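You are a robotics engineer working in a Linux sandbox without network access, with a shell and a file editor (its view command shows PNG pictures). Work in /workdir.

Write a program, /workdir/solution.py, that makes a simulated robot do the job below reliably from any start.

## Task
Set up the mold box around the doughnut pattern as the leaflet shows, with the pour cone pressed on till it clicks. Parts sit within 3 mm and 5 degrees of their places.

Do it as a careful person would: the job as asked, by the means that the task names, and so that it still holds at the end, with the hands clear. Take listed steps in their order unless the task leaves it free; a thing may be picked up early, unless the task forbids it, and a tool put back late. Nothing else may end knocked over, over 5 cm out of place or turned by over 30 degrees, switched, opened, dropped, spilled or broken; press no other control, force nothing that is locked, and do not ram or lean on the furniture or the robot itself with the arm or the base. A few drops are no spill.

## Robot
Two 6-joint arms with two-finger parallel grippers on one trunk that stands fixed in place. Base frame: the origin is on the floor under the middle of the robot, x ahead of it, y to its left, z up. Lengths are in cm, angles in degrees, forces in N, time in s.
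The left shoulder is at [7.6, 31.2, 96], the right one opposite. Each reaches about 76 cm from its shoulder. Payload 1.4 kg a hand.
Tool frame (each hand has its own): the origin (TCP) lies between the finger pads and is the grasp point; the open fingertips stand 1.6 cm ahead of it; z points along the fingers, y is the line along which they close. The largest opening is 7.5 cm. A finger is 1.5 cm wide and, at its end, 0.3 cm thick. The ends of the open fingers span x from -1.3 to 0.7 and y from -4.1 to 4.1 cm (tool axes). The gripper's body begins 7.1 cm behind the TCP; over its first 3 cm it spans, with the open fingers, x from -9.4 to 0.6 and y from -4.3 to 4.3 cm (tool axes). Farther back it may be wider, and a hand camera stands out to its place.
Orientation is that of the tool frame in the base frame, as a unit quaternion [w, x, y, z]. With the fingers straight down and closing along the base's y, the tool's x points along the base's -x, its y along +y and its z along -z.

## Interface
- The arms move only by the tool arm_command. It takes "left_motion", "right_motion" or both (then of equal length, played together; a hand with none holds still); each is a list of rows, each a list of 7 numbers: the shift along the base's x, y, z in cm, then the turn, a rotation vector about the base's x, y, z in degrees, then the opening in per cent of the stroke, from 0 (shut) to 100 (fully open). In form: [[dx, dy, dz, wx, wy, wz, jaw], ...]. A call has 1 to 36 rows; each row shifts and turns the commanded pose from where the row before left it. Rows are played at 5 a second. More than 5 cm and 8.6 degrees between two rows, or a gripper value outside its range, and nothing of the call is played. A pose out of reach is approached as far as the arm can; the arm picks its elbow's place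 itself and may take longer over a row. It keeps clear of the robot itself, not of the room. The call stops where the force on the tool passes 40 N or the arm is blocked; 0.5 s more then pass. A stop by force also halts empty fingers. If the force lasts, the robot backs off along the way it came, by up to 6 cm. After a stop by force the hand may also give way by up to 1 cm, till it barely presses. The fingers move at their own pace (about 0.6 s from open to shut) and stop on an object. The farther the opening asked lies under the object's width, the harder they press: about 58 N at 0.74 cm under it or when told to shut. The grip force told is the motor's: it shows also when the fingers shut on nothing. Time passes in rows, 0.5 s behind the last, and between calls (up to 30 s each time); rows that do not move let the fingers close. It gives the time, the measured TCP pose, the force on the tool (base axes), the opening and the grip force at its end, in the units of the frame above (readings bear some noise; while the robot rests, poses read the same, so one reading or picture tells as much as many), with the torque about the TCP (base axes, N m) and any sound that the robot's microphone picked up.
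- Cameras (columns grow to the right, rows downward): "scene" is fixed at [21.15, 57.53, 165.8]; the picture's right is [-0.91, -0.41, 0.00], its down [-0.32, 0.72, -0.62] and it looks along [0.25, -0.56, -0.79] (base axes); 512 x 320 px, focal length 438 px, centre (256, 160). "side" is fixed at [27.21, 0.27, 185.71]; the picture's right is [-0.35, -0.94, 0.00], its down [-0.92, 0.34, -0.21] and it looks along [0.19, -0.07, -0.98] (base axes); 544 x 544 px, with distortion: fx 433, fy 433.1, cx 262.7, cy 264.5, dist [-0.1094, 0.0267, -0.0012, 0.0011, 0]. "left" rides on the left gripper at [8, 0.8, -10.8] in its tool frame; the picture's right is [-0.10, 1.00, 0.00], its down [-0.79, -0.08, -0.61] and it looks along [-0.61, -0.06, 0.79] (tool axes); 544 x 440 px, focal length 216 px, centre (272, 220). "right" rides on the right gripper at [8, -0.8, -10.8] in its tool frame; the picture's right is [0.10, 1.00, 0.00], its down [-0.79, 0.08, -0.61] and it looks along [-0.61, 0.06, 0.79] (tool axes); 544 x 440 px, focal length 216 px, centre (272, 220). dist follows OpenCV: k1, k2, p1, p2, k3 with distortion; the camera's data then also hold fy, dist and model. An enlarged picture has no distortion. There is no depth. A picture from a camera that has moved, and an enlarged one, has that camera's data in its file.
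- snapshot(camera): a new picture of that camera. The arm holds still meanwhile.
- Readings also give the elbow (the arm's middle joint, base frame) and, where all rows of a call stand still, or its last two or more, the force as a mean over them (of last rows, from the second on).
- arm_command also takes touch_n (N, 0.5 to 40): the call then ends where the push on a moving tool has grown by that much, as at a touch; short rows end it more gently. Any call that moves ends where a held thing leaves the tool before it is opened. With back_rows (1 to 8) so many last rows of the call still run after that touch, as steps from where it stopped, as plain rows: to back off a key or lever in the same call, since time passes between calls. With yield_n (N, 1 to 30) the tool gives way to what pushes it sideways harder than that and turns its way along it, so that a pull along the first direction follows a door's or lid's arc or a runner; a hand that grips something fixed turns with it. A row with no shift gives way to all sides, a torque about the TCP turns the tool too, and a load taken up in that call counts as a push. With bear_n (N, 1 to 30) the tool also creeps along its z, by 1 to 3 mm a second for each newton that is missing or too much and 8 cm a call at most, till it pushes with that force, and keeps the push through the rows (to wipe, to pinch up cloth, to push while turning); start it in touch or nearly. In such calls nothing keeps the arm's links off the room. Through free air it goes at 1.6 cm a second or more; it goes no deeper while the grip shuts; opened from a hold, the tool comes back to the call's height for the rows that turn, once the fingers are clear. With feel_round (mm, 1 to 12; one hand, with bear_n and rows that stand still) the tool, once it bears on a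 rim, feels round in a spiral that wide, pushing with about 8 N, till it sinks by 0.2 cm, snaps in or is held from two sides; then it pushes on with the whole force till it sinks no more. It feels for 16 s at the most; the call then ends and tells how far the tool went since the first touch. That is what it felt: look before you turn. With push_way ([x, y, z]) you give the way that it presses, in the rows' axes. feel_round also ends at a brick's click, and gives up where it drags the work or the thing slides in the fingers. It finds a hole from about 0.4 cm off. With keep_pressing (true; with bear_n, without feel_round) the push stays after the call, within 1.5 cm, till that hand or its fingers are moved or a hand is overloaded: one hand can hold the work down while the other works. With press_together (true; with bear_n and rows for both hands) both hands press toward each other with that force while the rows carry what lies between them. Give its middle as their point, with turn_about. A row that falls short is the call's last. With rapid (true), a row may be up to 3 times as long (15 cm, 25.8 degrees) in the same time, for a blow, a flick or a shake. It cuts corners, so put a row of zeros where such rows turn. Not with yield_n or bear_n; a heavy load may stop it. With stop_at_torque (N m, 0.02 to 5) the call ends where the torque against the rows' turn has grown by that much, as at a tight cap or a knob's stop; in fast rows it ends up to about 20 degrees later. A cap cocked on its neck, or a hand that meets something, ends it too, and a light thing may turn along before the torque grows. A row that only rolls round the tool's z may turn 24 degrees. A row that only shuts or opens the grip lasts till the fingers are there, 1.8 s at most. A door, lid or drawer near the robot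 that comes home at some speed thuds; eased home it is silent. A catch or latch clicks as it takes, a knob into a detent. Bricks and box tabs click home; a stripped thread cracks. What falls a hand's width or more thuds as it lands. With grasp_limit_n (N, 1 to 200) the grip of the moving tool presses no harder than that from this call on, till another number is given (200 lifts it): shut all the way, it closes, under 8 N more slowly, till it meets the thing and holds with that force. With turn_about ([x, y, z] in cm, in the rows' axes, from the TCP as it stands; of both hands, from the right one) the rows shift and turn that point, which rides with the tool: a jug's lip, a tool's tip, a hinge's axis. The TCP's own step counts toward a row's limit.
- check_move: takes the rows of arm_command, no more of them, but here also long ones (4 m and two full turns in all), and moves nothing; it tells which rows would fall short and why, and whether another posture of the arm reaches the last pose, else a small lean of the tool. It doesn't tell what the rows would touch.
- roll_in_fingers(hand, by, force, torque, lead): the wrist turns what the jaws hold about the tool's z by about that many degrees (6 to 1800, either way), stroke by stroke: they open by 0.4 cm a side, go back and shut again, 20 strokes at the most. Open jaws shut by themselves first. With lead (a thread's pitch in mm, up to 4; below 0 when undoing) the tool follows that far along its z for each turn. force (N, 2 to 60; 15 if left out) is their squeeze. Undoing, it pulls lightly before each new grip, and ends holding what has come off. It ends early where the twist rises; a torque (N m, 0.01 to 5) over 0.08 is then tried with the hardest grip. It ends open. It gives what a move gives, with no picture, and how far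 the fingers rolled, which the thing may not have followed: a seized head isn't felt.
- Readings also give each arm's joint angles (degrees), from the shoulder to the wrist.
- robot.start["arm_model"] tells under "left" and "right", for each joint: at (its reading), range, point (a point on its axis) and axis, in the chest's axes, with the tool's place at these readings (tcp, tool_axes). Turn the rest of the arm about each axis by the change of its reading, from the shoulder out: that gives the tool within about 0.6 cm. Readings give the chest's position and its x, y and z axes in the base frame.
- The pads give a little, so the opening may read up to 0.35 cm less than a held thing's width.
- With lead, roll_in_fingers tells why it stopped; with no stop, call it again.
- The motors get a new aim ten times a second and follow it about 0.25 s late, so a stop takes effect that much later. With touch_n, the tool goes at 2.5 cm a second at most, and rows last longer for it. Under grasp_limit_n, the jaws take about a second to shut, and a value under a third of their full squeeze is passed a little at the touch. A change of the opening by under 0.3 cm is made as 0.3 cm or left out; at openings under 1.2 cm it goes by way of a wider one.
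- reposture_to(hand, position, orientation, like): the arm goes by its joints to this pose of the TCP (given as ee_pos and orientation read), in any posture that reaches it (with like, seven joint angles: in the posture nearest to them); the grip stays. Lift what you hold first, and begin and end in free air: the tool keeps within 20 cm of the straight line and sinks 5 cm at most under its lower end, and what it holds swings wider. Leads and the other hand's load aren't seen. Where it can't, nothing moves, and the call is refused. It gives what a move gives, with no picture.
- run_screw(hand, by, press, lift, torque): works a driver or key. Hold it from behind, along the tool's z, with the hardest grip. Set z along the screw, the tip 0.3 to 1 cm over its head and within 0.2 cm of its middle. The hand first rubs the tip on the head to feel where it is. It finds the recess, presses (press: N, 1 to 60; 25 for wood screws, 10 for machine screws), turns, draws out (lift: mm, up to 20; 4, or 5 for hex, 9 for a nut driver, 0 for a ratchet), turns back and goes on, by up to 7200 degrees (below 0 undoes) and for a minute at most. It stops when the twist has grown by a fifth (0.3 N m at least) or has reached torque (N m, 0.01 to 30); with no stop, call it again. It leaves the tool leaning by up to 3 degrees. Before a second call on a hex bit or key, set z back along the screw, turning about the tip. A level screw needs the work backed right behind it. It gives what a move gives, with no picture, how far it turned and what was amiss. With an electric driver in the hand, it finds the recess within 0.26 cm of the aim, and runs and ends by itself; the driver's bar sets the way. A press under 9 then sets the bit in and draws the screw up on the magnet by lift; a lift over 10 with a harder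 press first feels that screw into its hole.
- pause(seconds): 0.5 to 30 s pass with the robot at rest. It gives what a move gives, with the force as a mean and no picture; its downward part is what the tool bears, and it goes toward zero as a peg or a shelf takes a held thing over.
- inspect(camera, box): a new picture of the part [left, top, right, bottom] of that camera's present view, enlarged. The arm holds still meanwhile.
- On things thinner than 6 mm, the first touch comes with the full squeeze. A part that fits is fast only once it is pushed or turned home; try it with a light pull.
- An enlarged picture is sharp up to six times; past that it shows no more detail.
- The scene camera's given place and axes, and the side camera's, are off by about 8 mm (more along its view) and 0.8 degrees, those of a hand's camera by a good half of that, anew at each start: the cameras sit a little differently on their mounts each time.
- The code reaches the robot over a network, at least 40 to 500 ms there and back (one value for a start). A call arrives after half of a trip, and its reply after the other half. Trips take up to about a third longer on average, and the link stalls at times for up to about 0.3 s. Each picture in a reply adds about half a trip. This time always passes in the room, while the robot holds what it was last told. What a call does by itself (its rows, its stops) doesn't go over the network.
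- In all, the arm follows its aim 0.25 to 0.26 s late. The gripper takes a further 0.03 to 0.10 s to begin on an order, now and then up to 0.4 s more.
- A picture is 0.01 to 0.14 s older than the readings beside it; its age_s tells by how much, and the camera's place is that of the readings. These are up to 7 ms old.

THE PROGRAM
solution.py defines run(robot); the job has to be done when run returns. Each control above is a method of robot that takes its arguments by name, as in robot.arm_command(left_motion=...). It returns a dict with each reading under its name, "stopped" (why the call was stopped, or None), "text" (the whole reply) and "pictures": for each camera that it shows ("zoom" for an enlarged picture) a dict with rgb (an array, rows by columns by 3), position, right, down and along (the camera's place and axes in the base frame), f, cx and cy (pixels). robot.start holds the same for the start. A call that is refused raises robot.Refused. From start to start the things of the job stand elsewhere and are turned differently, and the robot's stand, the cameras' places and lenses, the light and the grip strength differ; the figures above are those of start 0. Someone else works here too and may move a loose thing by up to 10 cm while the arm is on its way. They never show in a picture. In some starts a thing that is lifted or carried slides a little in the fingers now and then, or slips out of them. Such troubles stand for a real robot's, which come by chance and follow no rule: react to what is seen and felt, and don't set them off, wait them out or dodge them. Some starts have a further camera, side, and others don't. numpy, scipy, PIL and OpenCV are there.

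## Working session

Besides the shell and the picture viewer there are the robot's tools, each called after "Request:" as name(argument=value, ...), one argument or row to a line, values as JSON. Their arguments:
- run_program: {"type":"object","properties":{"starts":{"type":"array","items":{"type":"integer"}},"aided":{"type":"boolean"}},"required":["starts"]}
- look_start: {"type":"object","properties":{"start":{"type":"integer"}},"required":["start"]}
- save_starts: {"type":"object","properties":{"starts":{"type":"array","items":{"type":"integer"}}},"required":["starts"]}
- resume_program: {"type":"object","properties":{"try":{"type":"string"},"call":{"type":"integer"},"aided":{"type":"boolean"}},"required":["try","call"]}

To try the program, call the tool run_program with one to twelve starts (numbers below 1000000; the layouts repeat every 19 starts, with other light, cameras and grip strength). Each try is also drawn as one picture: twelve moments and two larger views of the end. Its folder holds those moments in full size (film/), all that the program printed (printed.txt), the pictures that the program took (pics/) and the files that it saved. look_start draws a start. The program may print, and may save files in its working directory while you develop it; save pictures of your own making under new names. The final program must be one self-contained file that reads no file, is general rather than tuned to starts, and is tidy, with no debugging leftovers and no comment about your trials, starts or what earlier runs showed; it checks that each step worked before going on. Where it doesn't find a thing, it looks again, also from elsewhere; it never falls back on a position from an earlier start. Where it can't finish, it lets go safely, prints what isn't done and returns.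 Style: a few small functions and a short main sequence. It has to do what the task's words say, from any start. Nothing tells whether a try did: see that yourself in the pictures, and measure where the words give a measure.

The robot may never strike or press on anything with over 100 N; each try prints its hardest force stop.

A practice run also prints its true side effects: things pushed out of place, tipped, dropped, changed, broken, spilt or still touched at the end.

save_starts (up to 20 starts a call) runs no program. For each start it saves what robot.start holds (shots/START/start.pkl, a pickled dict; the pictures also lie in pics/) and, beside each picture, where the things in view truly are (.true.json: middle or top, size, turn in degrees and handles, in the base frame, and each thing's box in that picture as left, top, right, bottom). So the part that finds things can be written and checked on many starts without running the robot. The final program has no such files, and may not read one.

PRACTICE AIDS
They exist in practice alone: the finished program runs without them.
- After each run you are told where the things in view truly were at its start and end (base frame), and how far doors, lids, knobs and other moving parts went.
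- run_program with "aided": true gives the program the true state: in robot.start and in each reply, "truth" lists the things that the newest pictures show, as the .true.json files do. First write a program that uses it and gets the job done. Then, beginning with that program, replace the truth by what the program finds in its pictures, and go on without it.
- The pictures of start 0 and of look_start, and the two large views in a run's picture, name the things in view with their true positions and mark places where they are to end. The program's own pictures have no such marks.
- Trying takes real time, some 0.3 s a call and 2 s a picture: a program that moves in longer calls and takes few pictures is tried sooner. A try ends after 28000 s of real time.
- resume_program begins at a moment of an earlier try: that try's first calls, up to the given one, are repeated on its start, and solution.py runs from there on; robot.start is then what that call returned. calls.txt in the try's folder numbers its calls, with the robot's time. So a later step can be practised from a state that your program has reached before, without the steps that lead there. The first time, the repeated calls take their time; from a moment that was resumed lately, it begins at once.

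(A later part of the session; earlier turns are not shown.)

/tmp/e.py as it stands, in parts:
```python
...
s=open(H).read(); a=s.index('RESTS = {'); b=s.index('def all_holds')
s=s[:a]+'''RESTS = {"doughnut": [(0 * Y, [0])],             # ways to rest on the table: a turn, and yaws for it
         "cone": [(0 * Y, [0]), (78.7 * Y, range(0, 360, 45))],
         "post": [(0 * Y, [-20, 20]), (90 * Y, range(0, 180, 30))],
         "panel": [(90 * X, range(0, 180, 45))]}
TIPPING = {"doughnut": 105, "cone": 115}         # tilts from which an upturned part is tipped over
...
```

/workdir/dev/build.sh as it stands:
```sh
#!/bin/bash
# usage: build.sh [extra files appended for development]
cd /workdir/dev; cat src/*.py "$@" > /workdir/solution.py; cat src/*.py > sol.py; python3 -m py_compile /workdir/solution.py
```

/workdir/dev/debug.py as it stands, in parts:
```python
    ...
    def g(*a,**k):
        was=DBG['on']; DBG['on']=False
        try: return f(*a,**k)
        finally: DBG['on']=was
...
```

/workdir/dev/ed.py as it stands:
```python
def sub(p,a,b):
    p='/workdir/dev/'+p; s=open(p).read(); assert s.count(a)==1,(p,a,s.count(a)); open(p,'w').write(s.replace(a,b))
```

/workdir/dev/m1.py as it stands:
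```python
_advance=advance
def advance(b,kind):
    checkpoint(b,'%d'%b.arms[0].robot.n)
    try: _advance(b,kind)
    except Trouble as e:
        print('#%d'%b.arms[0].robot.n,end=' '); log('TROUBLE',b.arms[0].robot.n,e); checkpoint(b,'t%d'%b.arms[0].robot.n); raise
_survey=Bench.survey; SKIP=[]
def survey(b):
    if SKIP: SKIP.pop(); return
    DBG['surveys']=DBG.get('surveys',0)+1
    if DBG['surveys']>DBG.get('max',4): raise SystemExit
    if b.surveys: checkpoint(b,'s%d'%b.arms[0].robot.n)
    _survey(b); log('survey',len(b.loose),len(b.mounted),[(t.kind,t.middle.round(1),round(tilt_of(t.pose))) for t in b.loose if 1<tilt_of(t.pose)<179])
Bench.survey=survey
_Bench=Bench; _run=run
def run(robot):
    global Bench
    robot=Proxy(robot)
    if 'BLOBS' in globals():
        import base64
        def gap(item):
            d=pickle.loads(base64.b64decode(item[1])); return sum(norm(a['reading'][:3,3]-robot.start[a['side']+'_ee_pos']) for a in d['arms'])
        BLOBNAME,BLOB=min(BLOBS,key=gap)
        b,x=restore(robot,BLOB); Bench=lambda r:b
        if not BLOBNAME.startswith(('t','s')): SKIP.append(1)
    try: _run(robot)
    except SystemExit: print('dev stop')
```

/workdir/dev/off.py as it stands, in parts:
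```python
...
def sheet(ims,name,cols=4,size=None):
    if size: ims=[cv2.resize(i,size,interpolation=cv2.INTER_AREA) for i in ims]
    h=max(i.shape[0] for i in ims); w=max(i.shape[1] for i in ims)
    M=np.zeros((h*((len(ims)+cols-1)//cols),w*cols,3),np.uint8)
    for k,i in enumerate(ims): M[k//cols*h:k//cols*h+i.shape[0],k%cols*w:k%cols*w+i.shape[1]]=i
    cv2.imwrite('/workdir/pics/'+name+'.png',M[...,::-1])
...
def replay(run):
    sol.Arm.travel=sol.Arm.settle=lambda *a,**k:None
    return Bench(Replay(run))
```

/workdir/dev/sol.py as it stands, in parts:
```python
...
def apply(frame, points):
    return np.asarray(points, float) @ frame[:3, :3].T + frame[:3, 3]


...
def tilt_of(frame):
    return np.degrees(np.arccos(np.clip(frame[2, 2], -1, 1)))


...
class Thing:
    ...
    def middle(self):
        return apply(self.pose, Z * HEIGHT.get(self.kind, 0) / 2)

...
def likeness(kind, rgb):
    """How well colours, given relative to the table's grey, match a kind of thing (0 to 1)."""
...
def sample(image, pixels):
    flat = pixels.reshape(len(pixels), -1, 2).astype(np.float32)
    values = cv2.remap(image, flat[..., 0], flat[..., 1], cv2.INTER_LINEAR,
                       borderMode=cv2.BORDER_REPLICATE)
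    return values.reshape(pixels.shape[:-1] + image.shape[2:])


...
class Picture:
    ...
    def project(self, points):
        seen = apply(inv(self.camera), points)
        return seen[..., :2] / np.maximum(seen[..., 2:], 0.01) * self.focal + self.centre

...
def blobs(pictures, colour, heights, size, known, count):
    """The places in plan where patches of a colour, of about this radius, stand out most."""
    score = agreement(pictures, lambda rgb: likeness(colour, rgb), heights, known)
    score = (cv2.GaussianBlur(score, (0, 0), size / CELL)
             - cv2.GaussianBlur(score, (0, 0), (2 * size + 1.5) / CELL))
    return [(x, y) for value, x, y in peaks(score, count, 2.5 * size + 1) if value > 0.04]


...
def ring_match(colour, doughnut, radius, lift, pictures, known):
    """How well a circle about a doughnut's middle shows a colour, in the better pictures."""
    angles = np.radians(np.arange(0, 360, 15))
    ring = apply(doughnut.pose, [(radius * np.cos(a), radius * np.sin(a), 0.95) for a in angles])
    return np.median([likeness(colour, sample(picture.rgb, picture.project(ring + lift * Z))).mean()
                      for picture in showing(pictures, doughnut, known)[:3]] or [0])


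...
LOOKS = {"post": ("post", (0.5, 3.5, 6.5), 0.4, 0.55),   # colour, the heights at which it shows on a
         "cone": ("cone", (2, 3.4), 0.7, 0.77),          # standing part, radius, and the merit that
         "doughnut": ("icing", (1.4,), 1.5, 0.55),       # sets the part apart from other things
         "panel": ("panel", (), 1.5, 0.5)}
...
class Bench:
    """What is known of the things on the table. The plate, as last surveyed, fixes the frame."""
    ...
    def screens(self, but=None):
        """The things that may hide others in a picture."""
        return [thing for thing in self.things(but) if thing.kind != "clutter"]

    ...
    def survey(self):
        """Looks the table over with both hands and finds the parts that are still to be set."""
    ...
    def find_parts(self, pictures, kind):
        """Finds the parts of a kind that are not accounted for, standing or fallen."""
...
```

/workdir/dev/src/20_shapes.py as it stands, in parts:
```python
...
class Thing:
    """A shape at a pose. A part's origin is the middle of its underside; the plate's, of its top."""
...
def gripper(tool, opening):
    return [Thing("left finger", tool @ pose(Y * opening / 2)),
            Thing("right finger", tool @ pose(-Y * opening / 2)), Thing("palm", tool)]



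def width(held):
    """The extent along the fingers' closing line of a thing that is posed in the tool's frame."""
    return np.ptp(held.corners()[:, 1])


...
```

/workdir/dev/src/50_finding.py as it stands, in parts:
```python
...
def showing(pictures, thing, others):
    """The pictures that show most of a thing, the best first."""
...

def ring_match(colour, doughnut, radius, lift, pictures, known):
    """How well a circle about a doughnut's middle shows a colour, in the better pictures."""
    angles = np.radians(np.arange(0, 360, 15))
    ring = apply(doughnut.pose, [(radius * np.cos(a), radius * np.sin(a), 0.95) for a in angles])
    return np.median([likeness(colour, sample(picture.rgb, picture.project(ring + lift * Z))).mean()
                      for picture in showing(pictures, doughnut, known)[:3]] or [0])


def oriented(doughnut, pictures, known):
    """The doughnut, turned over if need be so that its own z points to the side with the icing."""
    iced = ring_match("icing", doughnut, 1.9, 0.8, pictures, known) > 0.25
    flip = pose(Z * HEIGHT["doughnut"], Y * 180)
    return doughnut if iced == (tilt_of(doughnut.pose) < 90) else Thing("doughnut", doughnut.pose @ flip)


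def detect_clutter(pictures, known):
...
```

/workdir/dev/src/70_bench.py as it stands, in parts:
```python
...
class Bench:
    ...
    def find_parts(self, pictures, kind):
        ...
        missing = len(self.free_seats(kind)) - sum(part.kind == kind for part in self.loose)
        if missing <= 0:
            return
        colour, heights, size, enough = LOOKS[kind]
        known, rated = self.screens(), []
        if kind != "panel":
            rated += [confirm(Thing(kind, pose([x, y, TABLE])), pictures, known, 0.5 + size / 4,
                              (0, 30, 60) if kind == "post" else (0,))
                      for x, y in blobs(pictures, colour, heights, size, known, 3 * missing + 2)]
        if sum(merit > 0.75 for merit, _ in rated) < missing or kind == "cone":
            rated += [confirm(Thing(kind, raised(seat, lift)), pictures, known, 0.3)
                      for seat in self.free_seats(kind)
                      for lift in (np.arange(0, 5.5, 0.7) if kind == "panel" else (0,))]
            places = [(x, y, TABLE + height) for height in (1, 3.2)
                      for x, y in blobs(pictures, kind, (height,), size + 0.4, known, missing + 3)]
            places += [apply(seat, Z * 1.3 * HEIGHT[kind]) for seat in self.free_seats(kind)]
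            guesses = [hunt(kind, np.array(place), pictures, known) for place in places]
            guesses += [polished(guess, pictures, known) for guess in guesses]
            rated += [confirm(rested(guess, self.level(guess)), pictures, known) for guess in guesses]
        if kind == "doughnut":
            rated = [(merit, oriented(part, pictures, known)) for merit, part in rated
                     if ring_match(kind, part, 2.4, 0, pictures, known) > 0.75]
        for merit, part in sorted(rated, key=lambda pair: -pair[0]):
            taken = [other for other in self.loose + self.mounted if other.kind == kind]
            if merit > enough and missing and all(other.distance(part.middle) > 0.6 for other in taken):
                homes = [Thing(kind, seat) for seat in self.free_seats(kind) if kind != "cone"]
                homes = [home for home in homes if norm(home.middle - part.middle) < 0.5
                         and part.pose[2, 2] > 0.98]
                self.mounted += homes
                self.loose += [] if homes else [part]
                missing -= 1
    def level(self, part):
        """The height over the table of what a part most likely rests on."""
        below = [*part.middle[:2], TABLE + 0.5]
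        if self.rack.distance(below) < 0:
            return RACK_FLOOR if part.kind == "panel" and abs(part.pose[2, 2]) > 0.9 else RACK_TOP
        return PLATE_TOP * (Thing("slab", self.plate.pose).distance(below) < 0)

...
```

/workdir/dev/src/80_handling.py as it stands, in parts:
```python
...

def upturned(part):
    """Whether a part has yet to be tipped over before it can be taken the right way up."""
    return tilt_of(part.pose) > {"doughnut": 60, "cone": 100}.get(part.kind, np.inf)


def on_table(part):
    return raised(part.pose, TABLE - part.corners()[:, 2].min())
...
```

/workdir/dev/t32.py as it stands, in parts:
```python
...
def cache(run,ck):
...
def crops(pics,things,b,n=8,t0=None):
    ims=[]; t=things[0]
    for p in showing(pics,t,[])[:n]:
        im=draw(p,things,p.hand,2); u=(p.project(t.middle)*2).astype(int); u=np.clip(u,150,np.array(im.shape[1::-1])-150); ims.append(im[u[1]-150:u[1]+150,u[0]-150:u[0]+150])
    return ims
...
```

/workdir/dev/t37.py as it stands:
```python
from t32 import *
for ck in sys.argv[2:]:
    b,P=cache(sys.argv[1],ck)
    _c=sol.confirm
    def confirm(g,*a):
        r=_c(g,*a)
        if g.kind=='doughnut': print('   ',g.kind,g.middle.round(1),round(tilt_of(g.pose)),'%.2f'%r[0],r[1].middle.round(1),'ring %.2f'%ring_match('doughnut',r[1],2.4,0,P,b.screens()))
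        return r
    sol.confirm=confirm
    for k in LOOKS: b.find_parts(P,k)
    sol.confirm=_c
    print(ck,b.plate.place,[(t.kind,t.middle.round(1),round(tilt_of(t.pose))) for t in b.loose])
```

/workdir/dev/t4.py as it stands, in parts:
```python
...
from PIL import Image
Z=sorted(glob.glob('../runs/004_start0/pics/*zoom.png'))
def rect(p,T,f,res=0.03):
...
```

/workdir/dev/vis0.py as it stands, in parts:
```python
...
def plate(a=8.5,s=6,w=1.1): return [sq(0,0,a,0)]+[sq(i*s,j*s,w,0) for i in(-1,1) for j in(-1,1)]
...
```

```bash
cd /workdir/dev; export OMP_NUM_THREADS=1; python3 - <<'E'
from ed import sub
sub('src/70_bench.py','''                      for x, y in blobs(pictures, colour, heights, size, known, 3 * missing + 2)]
''','''                      for x, y in blobs(pictures, colour, heights, size, known, 3 * missing + 2)]
            rated = [(merit, part) for merit, part in rated if self.level(part) == 0]
''')
E
./build.sh; python3 t37.py 060_start72 s263 s330 | grep -v ' 0\.[0-4][0-9] \[' | sed 's/.*cone/cone/'
```

```text
    doughnut [51.5 15.8 74.9] 0 0.80 [51.7 15.5 74.9] ring 0.73
    doughnut [49.8 15.  77.4] 9 0.97 [50.3 14.9 77.4] ring 0.98
    doughnut [ 51.  -30.6  75.7] 26 0.68 [ 50.9 -30.6  75.7] ring 0.60
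    doughnut [49.8 15.1 77.4] 9 0.97 [50.3 14.9 77.4] ring 0.97
    doughnut [ 51.  -30.6  75.7] 26 0.68 [ 50.9 -30.6  75.7] ring 0.61
    doughnut [ 51.1 -30.7  76.2] 24 0.57 [ 50.6 -30.5  76.2] ring 0.61
    doughnut [49.9 15.  77.4] 9 0.97 [50.3 14.9 77.4] ring 0.97
    doughnut [50.2 15.2 77.1] 0 0.98 [50.2 15.1 77.1] ring 1.00
    doughnut [ 50.8 -30.6  75.7] 26 0.66 [ 50.9 -30.6  75.7] ring 0.61
    doughnut [50.2 15.1 77.1] 0 0.99 [50.2 15.1 77.1] ring 1.00
    doughnut [ 50.8 -30.5  75.7] 26 0.68 [ 50.9 -30.6  75.7] ring 0.62
    doughnut [ 50.8 -30.6  75.9] 26 0.59 [ 50.8 -30.6  75.9] ring 0.66
    doughnut [50.2 15.2 77.1] 0 0.99 [50.2 15.1 77.1] ring 1.00
cone', array([ 69.1, -11.2,  75.8]), 0), ('doughnut', array([50.2, 15.1, 77.1]), 0)]
    doughnut [51.2 15.8 74.9] 0 0.77 [51.8 15.3 74.9] ring 0.79
    doughnut [49.9 15.  77.4] 9 0.93 [50.2 15.1 77.4] ring 1.00
    doughnut [ 50.7 -30.2  76.3] 136 0.60 [ 50.2 -30.   76.3] ring 0.54
    doughnut [49.8 15.  77.4] 9 0.93 [50.2 15.1 77.4] ring 1.00
    doughnut [ 50.7 -30.2  76.2] 44 0.62 [ 50.2 -29.9  76.2] ring 0.52
    doughnut [ 50.7 -30.2  76.3] 136 0.59 [ 50.2 -30.   76.3] ring 0.63
    doughnut [50.  14.9 77.4] 9 0.92 [50.2 15.1 77.4] ring 1.00
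    doughnut [50.5 15.  77.1] 0 0.98 [50.4 15.1 77.1] ring 1.00
    doughnut [ 50.7 -30.3  76.3] 136 0.65 [ 50.6 -30.2  76.3] ring 0.63
    doughnut [50.4 15.  77.1] 0 0.97 [50.4 15.  77.1] ring 1.00
    doughnut [ 50.5 -30.2  76.2] 44 0.62 [ 50.5 -30.1  76.2] ring 0.62
    doughnut [ 50.6 -30.3  75.7] 130 0.64 [ 50.8 -30.3  75.7] ring 0.84
    doughnut [50.4 15.  77.1] 0 0.97 [50.4 15.1 77.1] ring 1.00
cone', array([ 68.8, -10.9,  75.8]), 0), ('doughnut', array([50.4, 15.1, 77.1]), 0)]
```

```bash
cd /workdir/dev; export OMP_NUM_THREADS=1; cat t22.py; timeout 570 python3 t22.py $(cd ../runs; ls -d 044_* 043_*) 2>&1 | cut -c1-220
```

```text
from off import *
import sys,re
from multiprocessing import Pool
_c=sol.confirm; LOG=[]
def confirm(g,*a):
    r=_c(g,*a); LOG.append((g.kind,r[0],r[1]))
    if os.environ.get('V'): print('   ',g.kind,g.middle.round(1),round(tilt_of(g.pose)),'%.2f'%r[0],r[1].middle.round(1),round(yaw_of(r[1].pose)))
    return r
sol.confirm=confirm
def go(run):
    t0=time.time(); LOG.clear(); b=replay(run); b.survey(); n=int(run.split('start')[1])%19
    P,L,rack,_=world(n); s=''; M=P@inv(b.plate.pose)
    for t in L:
        c=[x.moved(M) for x in b.loose if x.kind==t.kind]
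        d=min((x.place[:2]-t.place[:2] for x in c),key=norm) if c else np.array([99,99])
        s+=' %s%.1f'%(t.kind[:2],norm(d))
    m=''
    for k in('panels','doughnut','cone','post'):
        T=[rack.place] if k=='panels' else [t.middle for t in L if t.kind==k]
        g=[(min(norm(x.moved(M).middle[:2]-t[:2]) for t in T),v) for kk,v,x in LOG if kk==k]
        m+=' %s %.2f/%.2f'%(k[:3],min(max([v for kk,v,x in LOG if kk==k and norm(x.moved(M).middle[:2]-t[:2])<1.5],default=0) for t in T),max([v for d,v in g if d>3],default=0))
    return f'{run} {len(b.loose)} {[len(a.sightings) for a in b.arms]}{s} |{m} %.0fs'%(time.time()-t0)
if __name__=='__main__':
    for t in (Pool(2).imap if len(sys.argv)>2 else map)(go,sys.argv[1:]): print(t)
043_start57 10 [8, 8] do0.1 po0.2 po0.5 po0.2 po0.2 pa0.2 pa0.2 pa0.1 pa0.1 co0.3 | pan 0.85/0.57 dou 0.98/0.02 con 0.97/0.68 pos 0.89/0.21 36s
043_start61 10 [8, 8] do0.2 po0.3 po0.4 po0.1 po0.2 pa0.2 pa0.2 pa0.2 pa0.1 co0.4 | pan 0.87/0.64 dou 0.98/0.13 con 0.99/0.73 pos 0.89/0.24 31s
043_start63 10 [4, 8] do44.3 po0.2 po0.3 po0.1 po0.2 pa0.8 pa0.8 pa0.8 pa0.7 co0.2 | pan 0.78/0.51 dou 0.71/0.83 con 0.97/0.69 pos 0.77/0.36 79s
043_start64 10 [8, 8] do0.2 po0.2 po0.2 po0.2 po0.2 pa0.3 pa0.3 pa0.2 pa0.3 co0.1 | pan 0.75/0.56 dou 1.00/0.14 con 1.00/0.67 pos 0.70/0.55 55s
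043_start66 10 [8, 8] do0.3 po0.3 po0.3 po0.2 po0.4 pa0.1 pa0.1 pa0.1 pa0.1 co0.2 | pan 0.87/0.61 dou 0.92/0.04 con 1.01/0.72 pos 0.92/0.32 34s
043_start68 10 [8, 8] do0.1 po0.3 po0.4 po0.6 po0.2 pa0.4 pa0.4 pa0.4 pa0.4 co0.6 | pan 0.78/0.55 dou 1.00/0.13 con 1.01/0.73 pos 0.94/0.31 33s
043_start70 10 [8, 8] do0.4 po0.1 po0.3 po0.3 po0.1 pa0.3 pa0.3 pa0.3 pa0.3 co0.2 | pan 0.79/0.58 dou 1.01/0.09 con 1.00/0.71 pos 0.84/0.27 39s
043_start71 10 [8, 8] do0.3 po0.2 po0.2 po0.1 po0.1 pa0.1 pa0.2 pa0.2 pa0.2 co0.1 | pan 0.86/0.61 dou 1.00/0.09 con 1.00/0.71 pos 0.97/0.20 34s
043_start72 10 [8, 7] do0.2 po0.1 po0.3 po0.2 po0.1 pa0.1 pa0.1 pa0.0 pa0.0 co0.3 | pan 0.85/0.53 dou 1.01/0.26 con 1.01/0.75 pos 0.89/0.27 36s
043_start73 10 [8, 8] do0.2 po0.2 po0.2 po0.2 po0.0 pa0.2 pa0.2 pa0.2 pa0.1 co0.2 | pan 0.76/0.51 dou 0.99/0.23 con 0.97/0.76 pos 0.90/0.12 31s
043_start74 10 [8, 8] do0.2 po0.1 po0.2 po0.3 po0.3 pa0.1 pa0.1 pa0.1 pa0.1 co0.2 | pan 0.78/0.50 dou 0.99/0.14 con 1.01/0.76 pos 0.94/0.25 36s
043_start75 10 [7, 8] do0.1 po0.4 po0.1 po0.1 po0.0 pa0.4 pa0.4 pa0.4 pa0.4 co0.2 | pan 0.82/0.54 dou 0.95/0.00 con 0.90/0.78 pos 0.92/0.40 30s
044_start76 10 [8, 8] do0.3 po0.3 po0.2 po0.3 po0.2 pa0.1 pa0.1 pa0.1 pa0.0 co0.3 | pan 0.81/0.63 dou 0.98/0.02 con 0.97/0.71 pos 0.89/0.32 32s
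044_start77 10 [8, 8] do0.1 po0.2 po0.6 po0.1 po0.4 pa0.2 pa0.2 pa0.1 pa0.1 co0.2 | pan 0.77/0.51 dou 0.97/0.16 con 0.94/0.75 pos 0.87/0.24 31s
044_start78 10 [8, 8] do0.2 po0.3 po0.3 po0.5 po0.2 pa0.2 pa0.3 pa0.3 pa0.3 co0.2 | pan 0.87/0.65 dou 1.00/0.13 con 1.00/0.72 pos 0.87/0.34 32s
044_start79 9 [8, 8] do140.0 po0.4 po0.2 po0.2 po0.2 pa0.1 pa0.2 pa0.1 pa0.2 co0.2 | pan 0.79/0.51 dou 0.91/0.25 con 0.91/0.69 pos 0.89/0.29 29s
044_start81 10 [8, 8] do0.3 po0.3 po0.2 po0.2 po0.3 pa0.2 pa0.2 pa0.2 pa0.2 co0.2 | pan 0.84/0.57 dou 0.99/0.08 con 1.01/0.73 pos 0.92/0.18 31s
044_start82 10 [8, 8] do0.0 po0.3 po0.2 po0.2 po0.0 pa0.3 pa0.4 pa0.3 pa0.4 co0.3 | pan 0.81/0.52 dou 0.87/0.01 con 1.00/0.73 pos 0.89/0.36 35s
044_start84 10 [7, 8] do0.0 po0.2 po0.1 po0.2 po0.2 pa0.1 pa0.1 pa0.1 pa0.2 co0.1 | pan 0.86/0.58 dou 0.99/0.11 con 1.01/0.73 pos 0.93/0.25 32s
044_start86 10 [8, 8] do0.1 po0.4 po0.2 po0.2 po0.2 pa0.1 pa0.2 pa0.1 pa0.2 co0.1 | pan 0.89/0.59 dou 1.01/0.10 con 1.00/0.75 pos 0.96/0.29 36s
044_start88 10 [8, 8] do0.1 po0.4 po0.1 po0.1 po0.3 pa0.2 pa0.2 pa0.2 pa0.3 co0.3 | pan 0.82/0.50 dou 0.99/0.09 con 1.00/0.74 pos 0.90/0.33 31s
044_start89 10 [8, 8] do0.3 po0.1 po0.3 po0.3 po0.1 pa0.6 pa0.7 pa0.6 pa0.6 co0.3 | pan 0.79/0.57 dou 1.01/0.09 con 1.01/0.70 pos 0.89/0.28 38s
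044_start91 10 [8, 7] do0.4 po0.2 po0.2 po0.2 po0.1 pa0.3 pa0.3 pa0.2 pa0.2 co0.5 | pan 0.85/0.51 dou 1.01/0.15 con 0.97/0.75 pos 0.90/0.32 32s
044_start92 10 [8, 8] do0.3 po0.1 po0.3 po0.1 po0.1 pa0.1 pa0.2 pa0.1 pa0.1 co0.1 | pan 0.79/0.53 dou 1.00/0.30 con 0.99/0.69 pos 0.89/0.14 35s
```

```bash
cd /workdir/dev; export OMP_NUM_THREADS=1; cat > t38.py <<'E'
from t32 import *
from multiprocessing import Pool
def first(run):
    f=f'/tmp/sv_{run}_first.pkl'
    if not os.path.exists(f):
        keep={}; _fp=sol.Bench.find_parts
        def fp(s,pics,kind):
            if not keep:
                T=lambda L:[(t.kind,t.pose) for t in L]
                keep.update(pics=[(p.data,p.camera,(p.data['rgb'][5,5]/p.rgb[5,5]),T(p.hand)) for p in pics],plate=s.plate.pose,rack=s.rack.pose,loose=T(s.loose),mounted=T(s.mounted))
        sol.Bench.find_parts=fp; replay(run).survey(); sol.Bench.find_parts=_fp; pickle.dump(keep,open(f,'wb'))
    return cache(run,'first')
def go(run):
    b,P=first(run); R=[]; _c=sol.confirm
    def confirm(g,*a):
        r=_c(g,*a)
        if g.kind=='doughnut' and r[0]>.55: R.append(r)
        return r
    sol.confirm=confirm
    for k in LOOKS:
        known=b.screens(); b.find_parts(P,k)
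        if k=='doughnut': break
    sol.confirm=_c; txt=run; ims=[]; seen=[]
    for m,t in sorted(R,key=lambda r:-r[0]):
        if any(norm(t.middle-s)<2 for s in seen): continue
        seen.append(t.middle)
        txt+='\n   %.2f %s tilt %d rings %s icing %.2f'%(m,t.middle.round(1),tilt_of(t.pose),[round(float(ring_match('doughnut',t,r,l,P,known)),2) for r,l in ((2.4,0),(1.9,0),(1.9,.5))],ring_match('icing',t,1.9,.8,P,known)); ims+=crops(P,[t],b,3)
    return txt,ims
if __name__=='__main__':
    ims=[]
    for t,i in Pool(2).imap(go,sys.argv[1:]): print(t); ims+=i
    sheet(ims,'a',6,(200,200))
E
python3 t38.py 044_start79 043_start63
```

```text
044_start79
   0.91 [ 37.7 -35.1  74.9] tilt 0 rings [0.75, 1.0, 1.0] icing 0.95
043_start63
   0.83 [ 60.  -48.6  75.4] tilt 130 rings [0.88, 1.0, 1.0] icing 0.00
   0.71 [ 38.  -10.3  74.9] tilt 0 rings [0.93, 0.89, 0.87] icing 0.97
   0.70 [ 50.5 -41.3  75.7] tilt 26 rings [0.59, 1.0, 1.0] icing 0.00
   0.59 [ 59.2 -41.   75.8] tilt 153 rings [0.81, 1.0, 0.97] icing 0.00
```

View /workdir/pics/a.png

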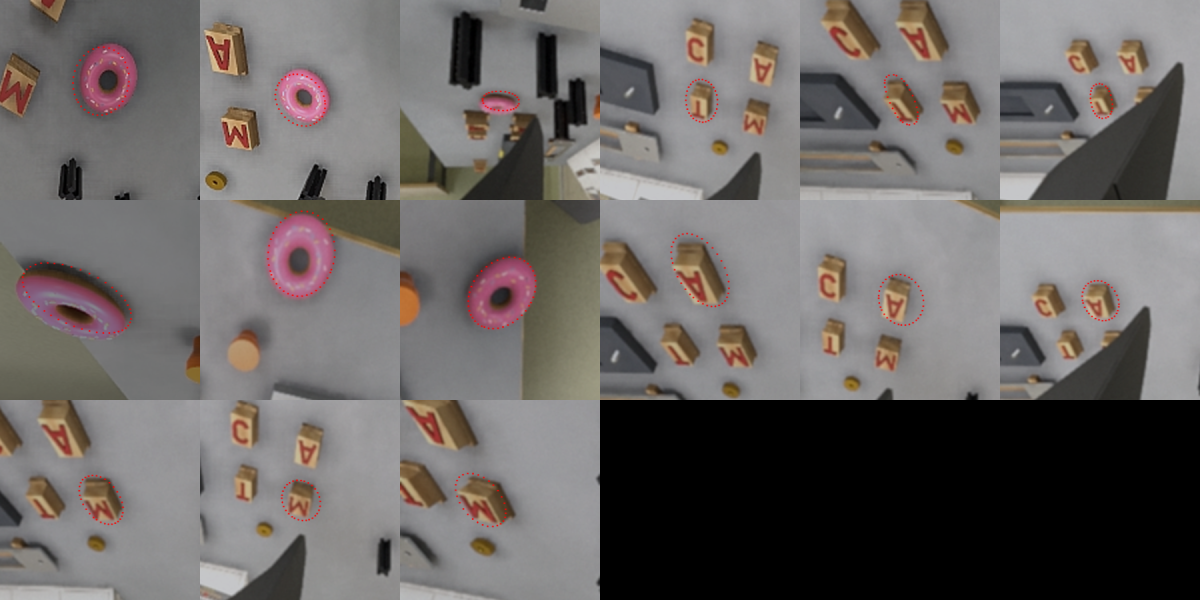

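```bash
cd /workdir/dev; export OMP_NUM_THREADS=1; python3 - <<'E'
from ed import sub
sub('src/50_finding.py','''def ring_match(colour, doughnut, radius, lift, pictures, known):
    """How well a circle about a doughnut's middle shows a colour, in the better pictures."""
    angles = np.radians(np.arange(0, 360, 15))
    ring = apply(doughnut.pose, [(radius * np.cos(a), radius * np.sin(a), 0.95) for a in angles])
    return np.median([likeness(colour, sample(picture.rgb, picture.project(ring + lift * Z))).mean()
                      for picture in showing(pictures, doughnut, known)[:3]] or [0])


def oriented(doughnut, pictures, known):
    """The doughnut, turned over if need be so that its own z points to the side with the icing."""
    iced = ring_match("icing", doughnut, 1.9, 0.8, pictures, known) > 0.25
''','''def oriented(doughnut, pictures, known):
    """The doughnut, turned over if need be so that its own z points to the side with the icing."""
    angles = np.radians(np.arange(0, 360, 15))
    ring = apply(doughnut.pose, [(1.9 * np.cos(a), 1.9 * np.sin(a), 0.95) for a in angles]) + 0.8 * Z
    iced = np.median([likeness("icing", sample(picture.rgb, picture.project(ring))).mean()
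                      for picture in showing(pictures, doughnut, known)[:3]] or [0]) > 0.25
''')
sub('src/70_bench.py','''        if kind == "doughnut":
            rated = [(merit, oriented(part, pictures, known)) for merit, part in rated
                     if ring_match(kind, part, 2.4, 0, pictures, known) > 0.75]
''','''        if kind == "doughnut":                   # with no icing in view, it looks much like wood
            rated = [(merit, oriented(part, pictures, known)) for merit, part in rated]
            rated = [(merit - 0.3 * upturned(part), part) for merit, part in rated]
''')
s='''def upturned(part):
    """Whether a part has yet to be tipped over before it can be taken the right way up."""
    return tilt_of(part.pose) > {"doughnut": 60, "cone": 100}.get(part.kind, np.inf)


'''
sub('src/80_handling.py',s,'')
sub('src/20_shapes.py','''Thing("palm", tool)]



def width''','''Thing("palm", tool)]


'''+s+'def width')
E
./build.sh; cat > t39.py <<'E'
from t32 import *
from multiprocessing import Pool
def go(c):
    b,P=cache(*c.split(':')); R=[]; _c=sol.confirm
    def confirm(g,*a):
        r=_c(g,*a); R.append(r); return r
    sol.confirm=confirm
    for k in LOOKS: b.find_parts(P,k)
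    sol.confirm=_c
    return c,[(t.middle.round(1),round(tilt_of(t.pose)),'%.2f'%max(m for m,x in R if norm(x.middle-t.middle)<.3)) for t in b.loose if t.kind=='doughnut']
if __name__=='__main__':
    for t in Pool(2).imap(go,sys.argv[1:]): print(t)
E
python3 t39.py 044_start79:first 043_start63:first 043_start72:s85 060_start72:s85 060_start72:s160 060_start72:s263 052_start72:s249 052_start72:s336 $(ls ../runs/056_start82/ck_s* ../runs/057_start82/ck_s* | sed 's#../runs/##;s#/ck_#:#;s/.pkl//' | awk 'NR==1||NR==2||NR==3||NR==5||NR==6') 2>&1 | grep -v '^0'
```

```text
('044_start79:first', [(array([ 37.7, -35.1,  74.9]), 0, '0.91')])
('043_start63:first', [(array([ 38. , -10.3,  74.9]), 0, '0.71')])
('043_start72:s85', [(array([50.1, -6.6, 75. ]), 180, '0.94')])
('060_start72:s85', [(array([50.2, -6.9, 75.2]), 171, '0.96')])
('060_start72:s160', [(array([50.6, -6.7, 74.9]), 180, '0.96')])
('060_start72:s263', [(array([50.2, 15.1, 77.1]), 0, '0.99')])
('052_start72:s249', [(array([ 57.3, -22.6,  74.9]), 180, '1.01')])
('052_start72:s336', [(array([ 56.7, -22.6,  74.9]), 180, '1.00')])
('056_start82:s182', [])
('056_start82:s265', [])
('056_start82:s348', [])
('057_start82:s101', [(array([62.7, -3.9, 77.1]), 180, '1.01')])
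('057_start82:s170', [(array([62.8, -3.8, 77.1]), 180, '1.01')])
```

```bash
cd /workdir/dev; ./build.sh debug.py m2.py m1.py
```

```text
(no output)
```

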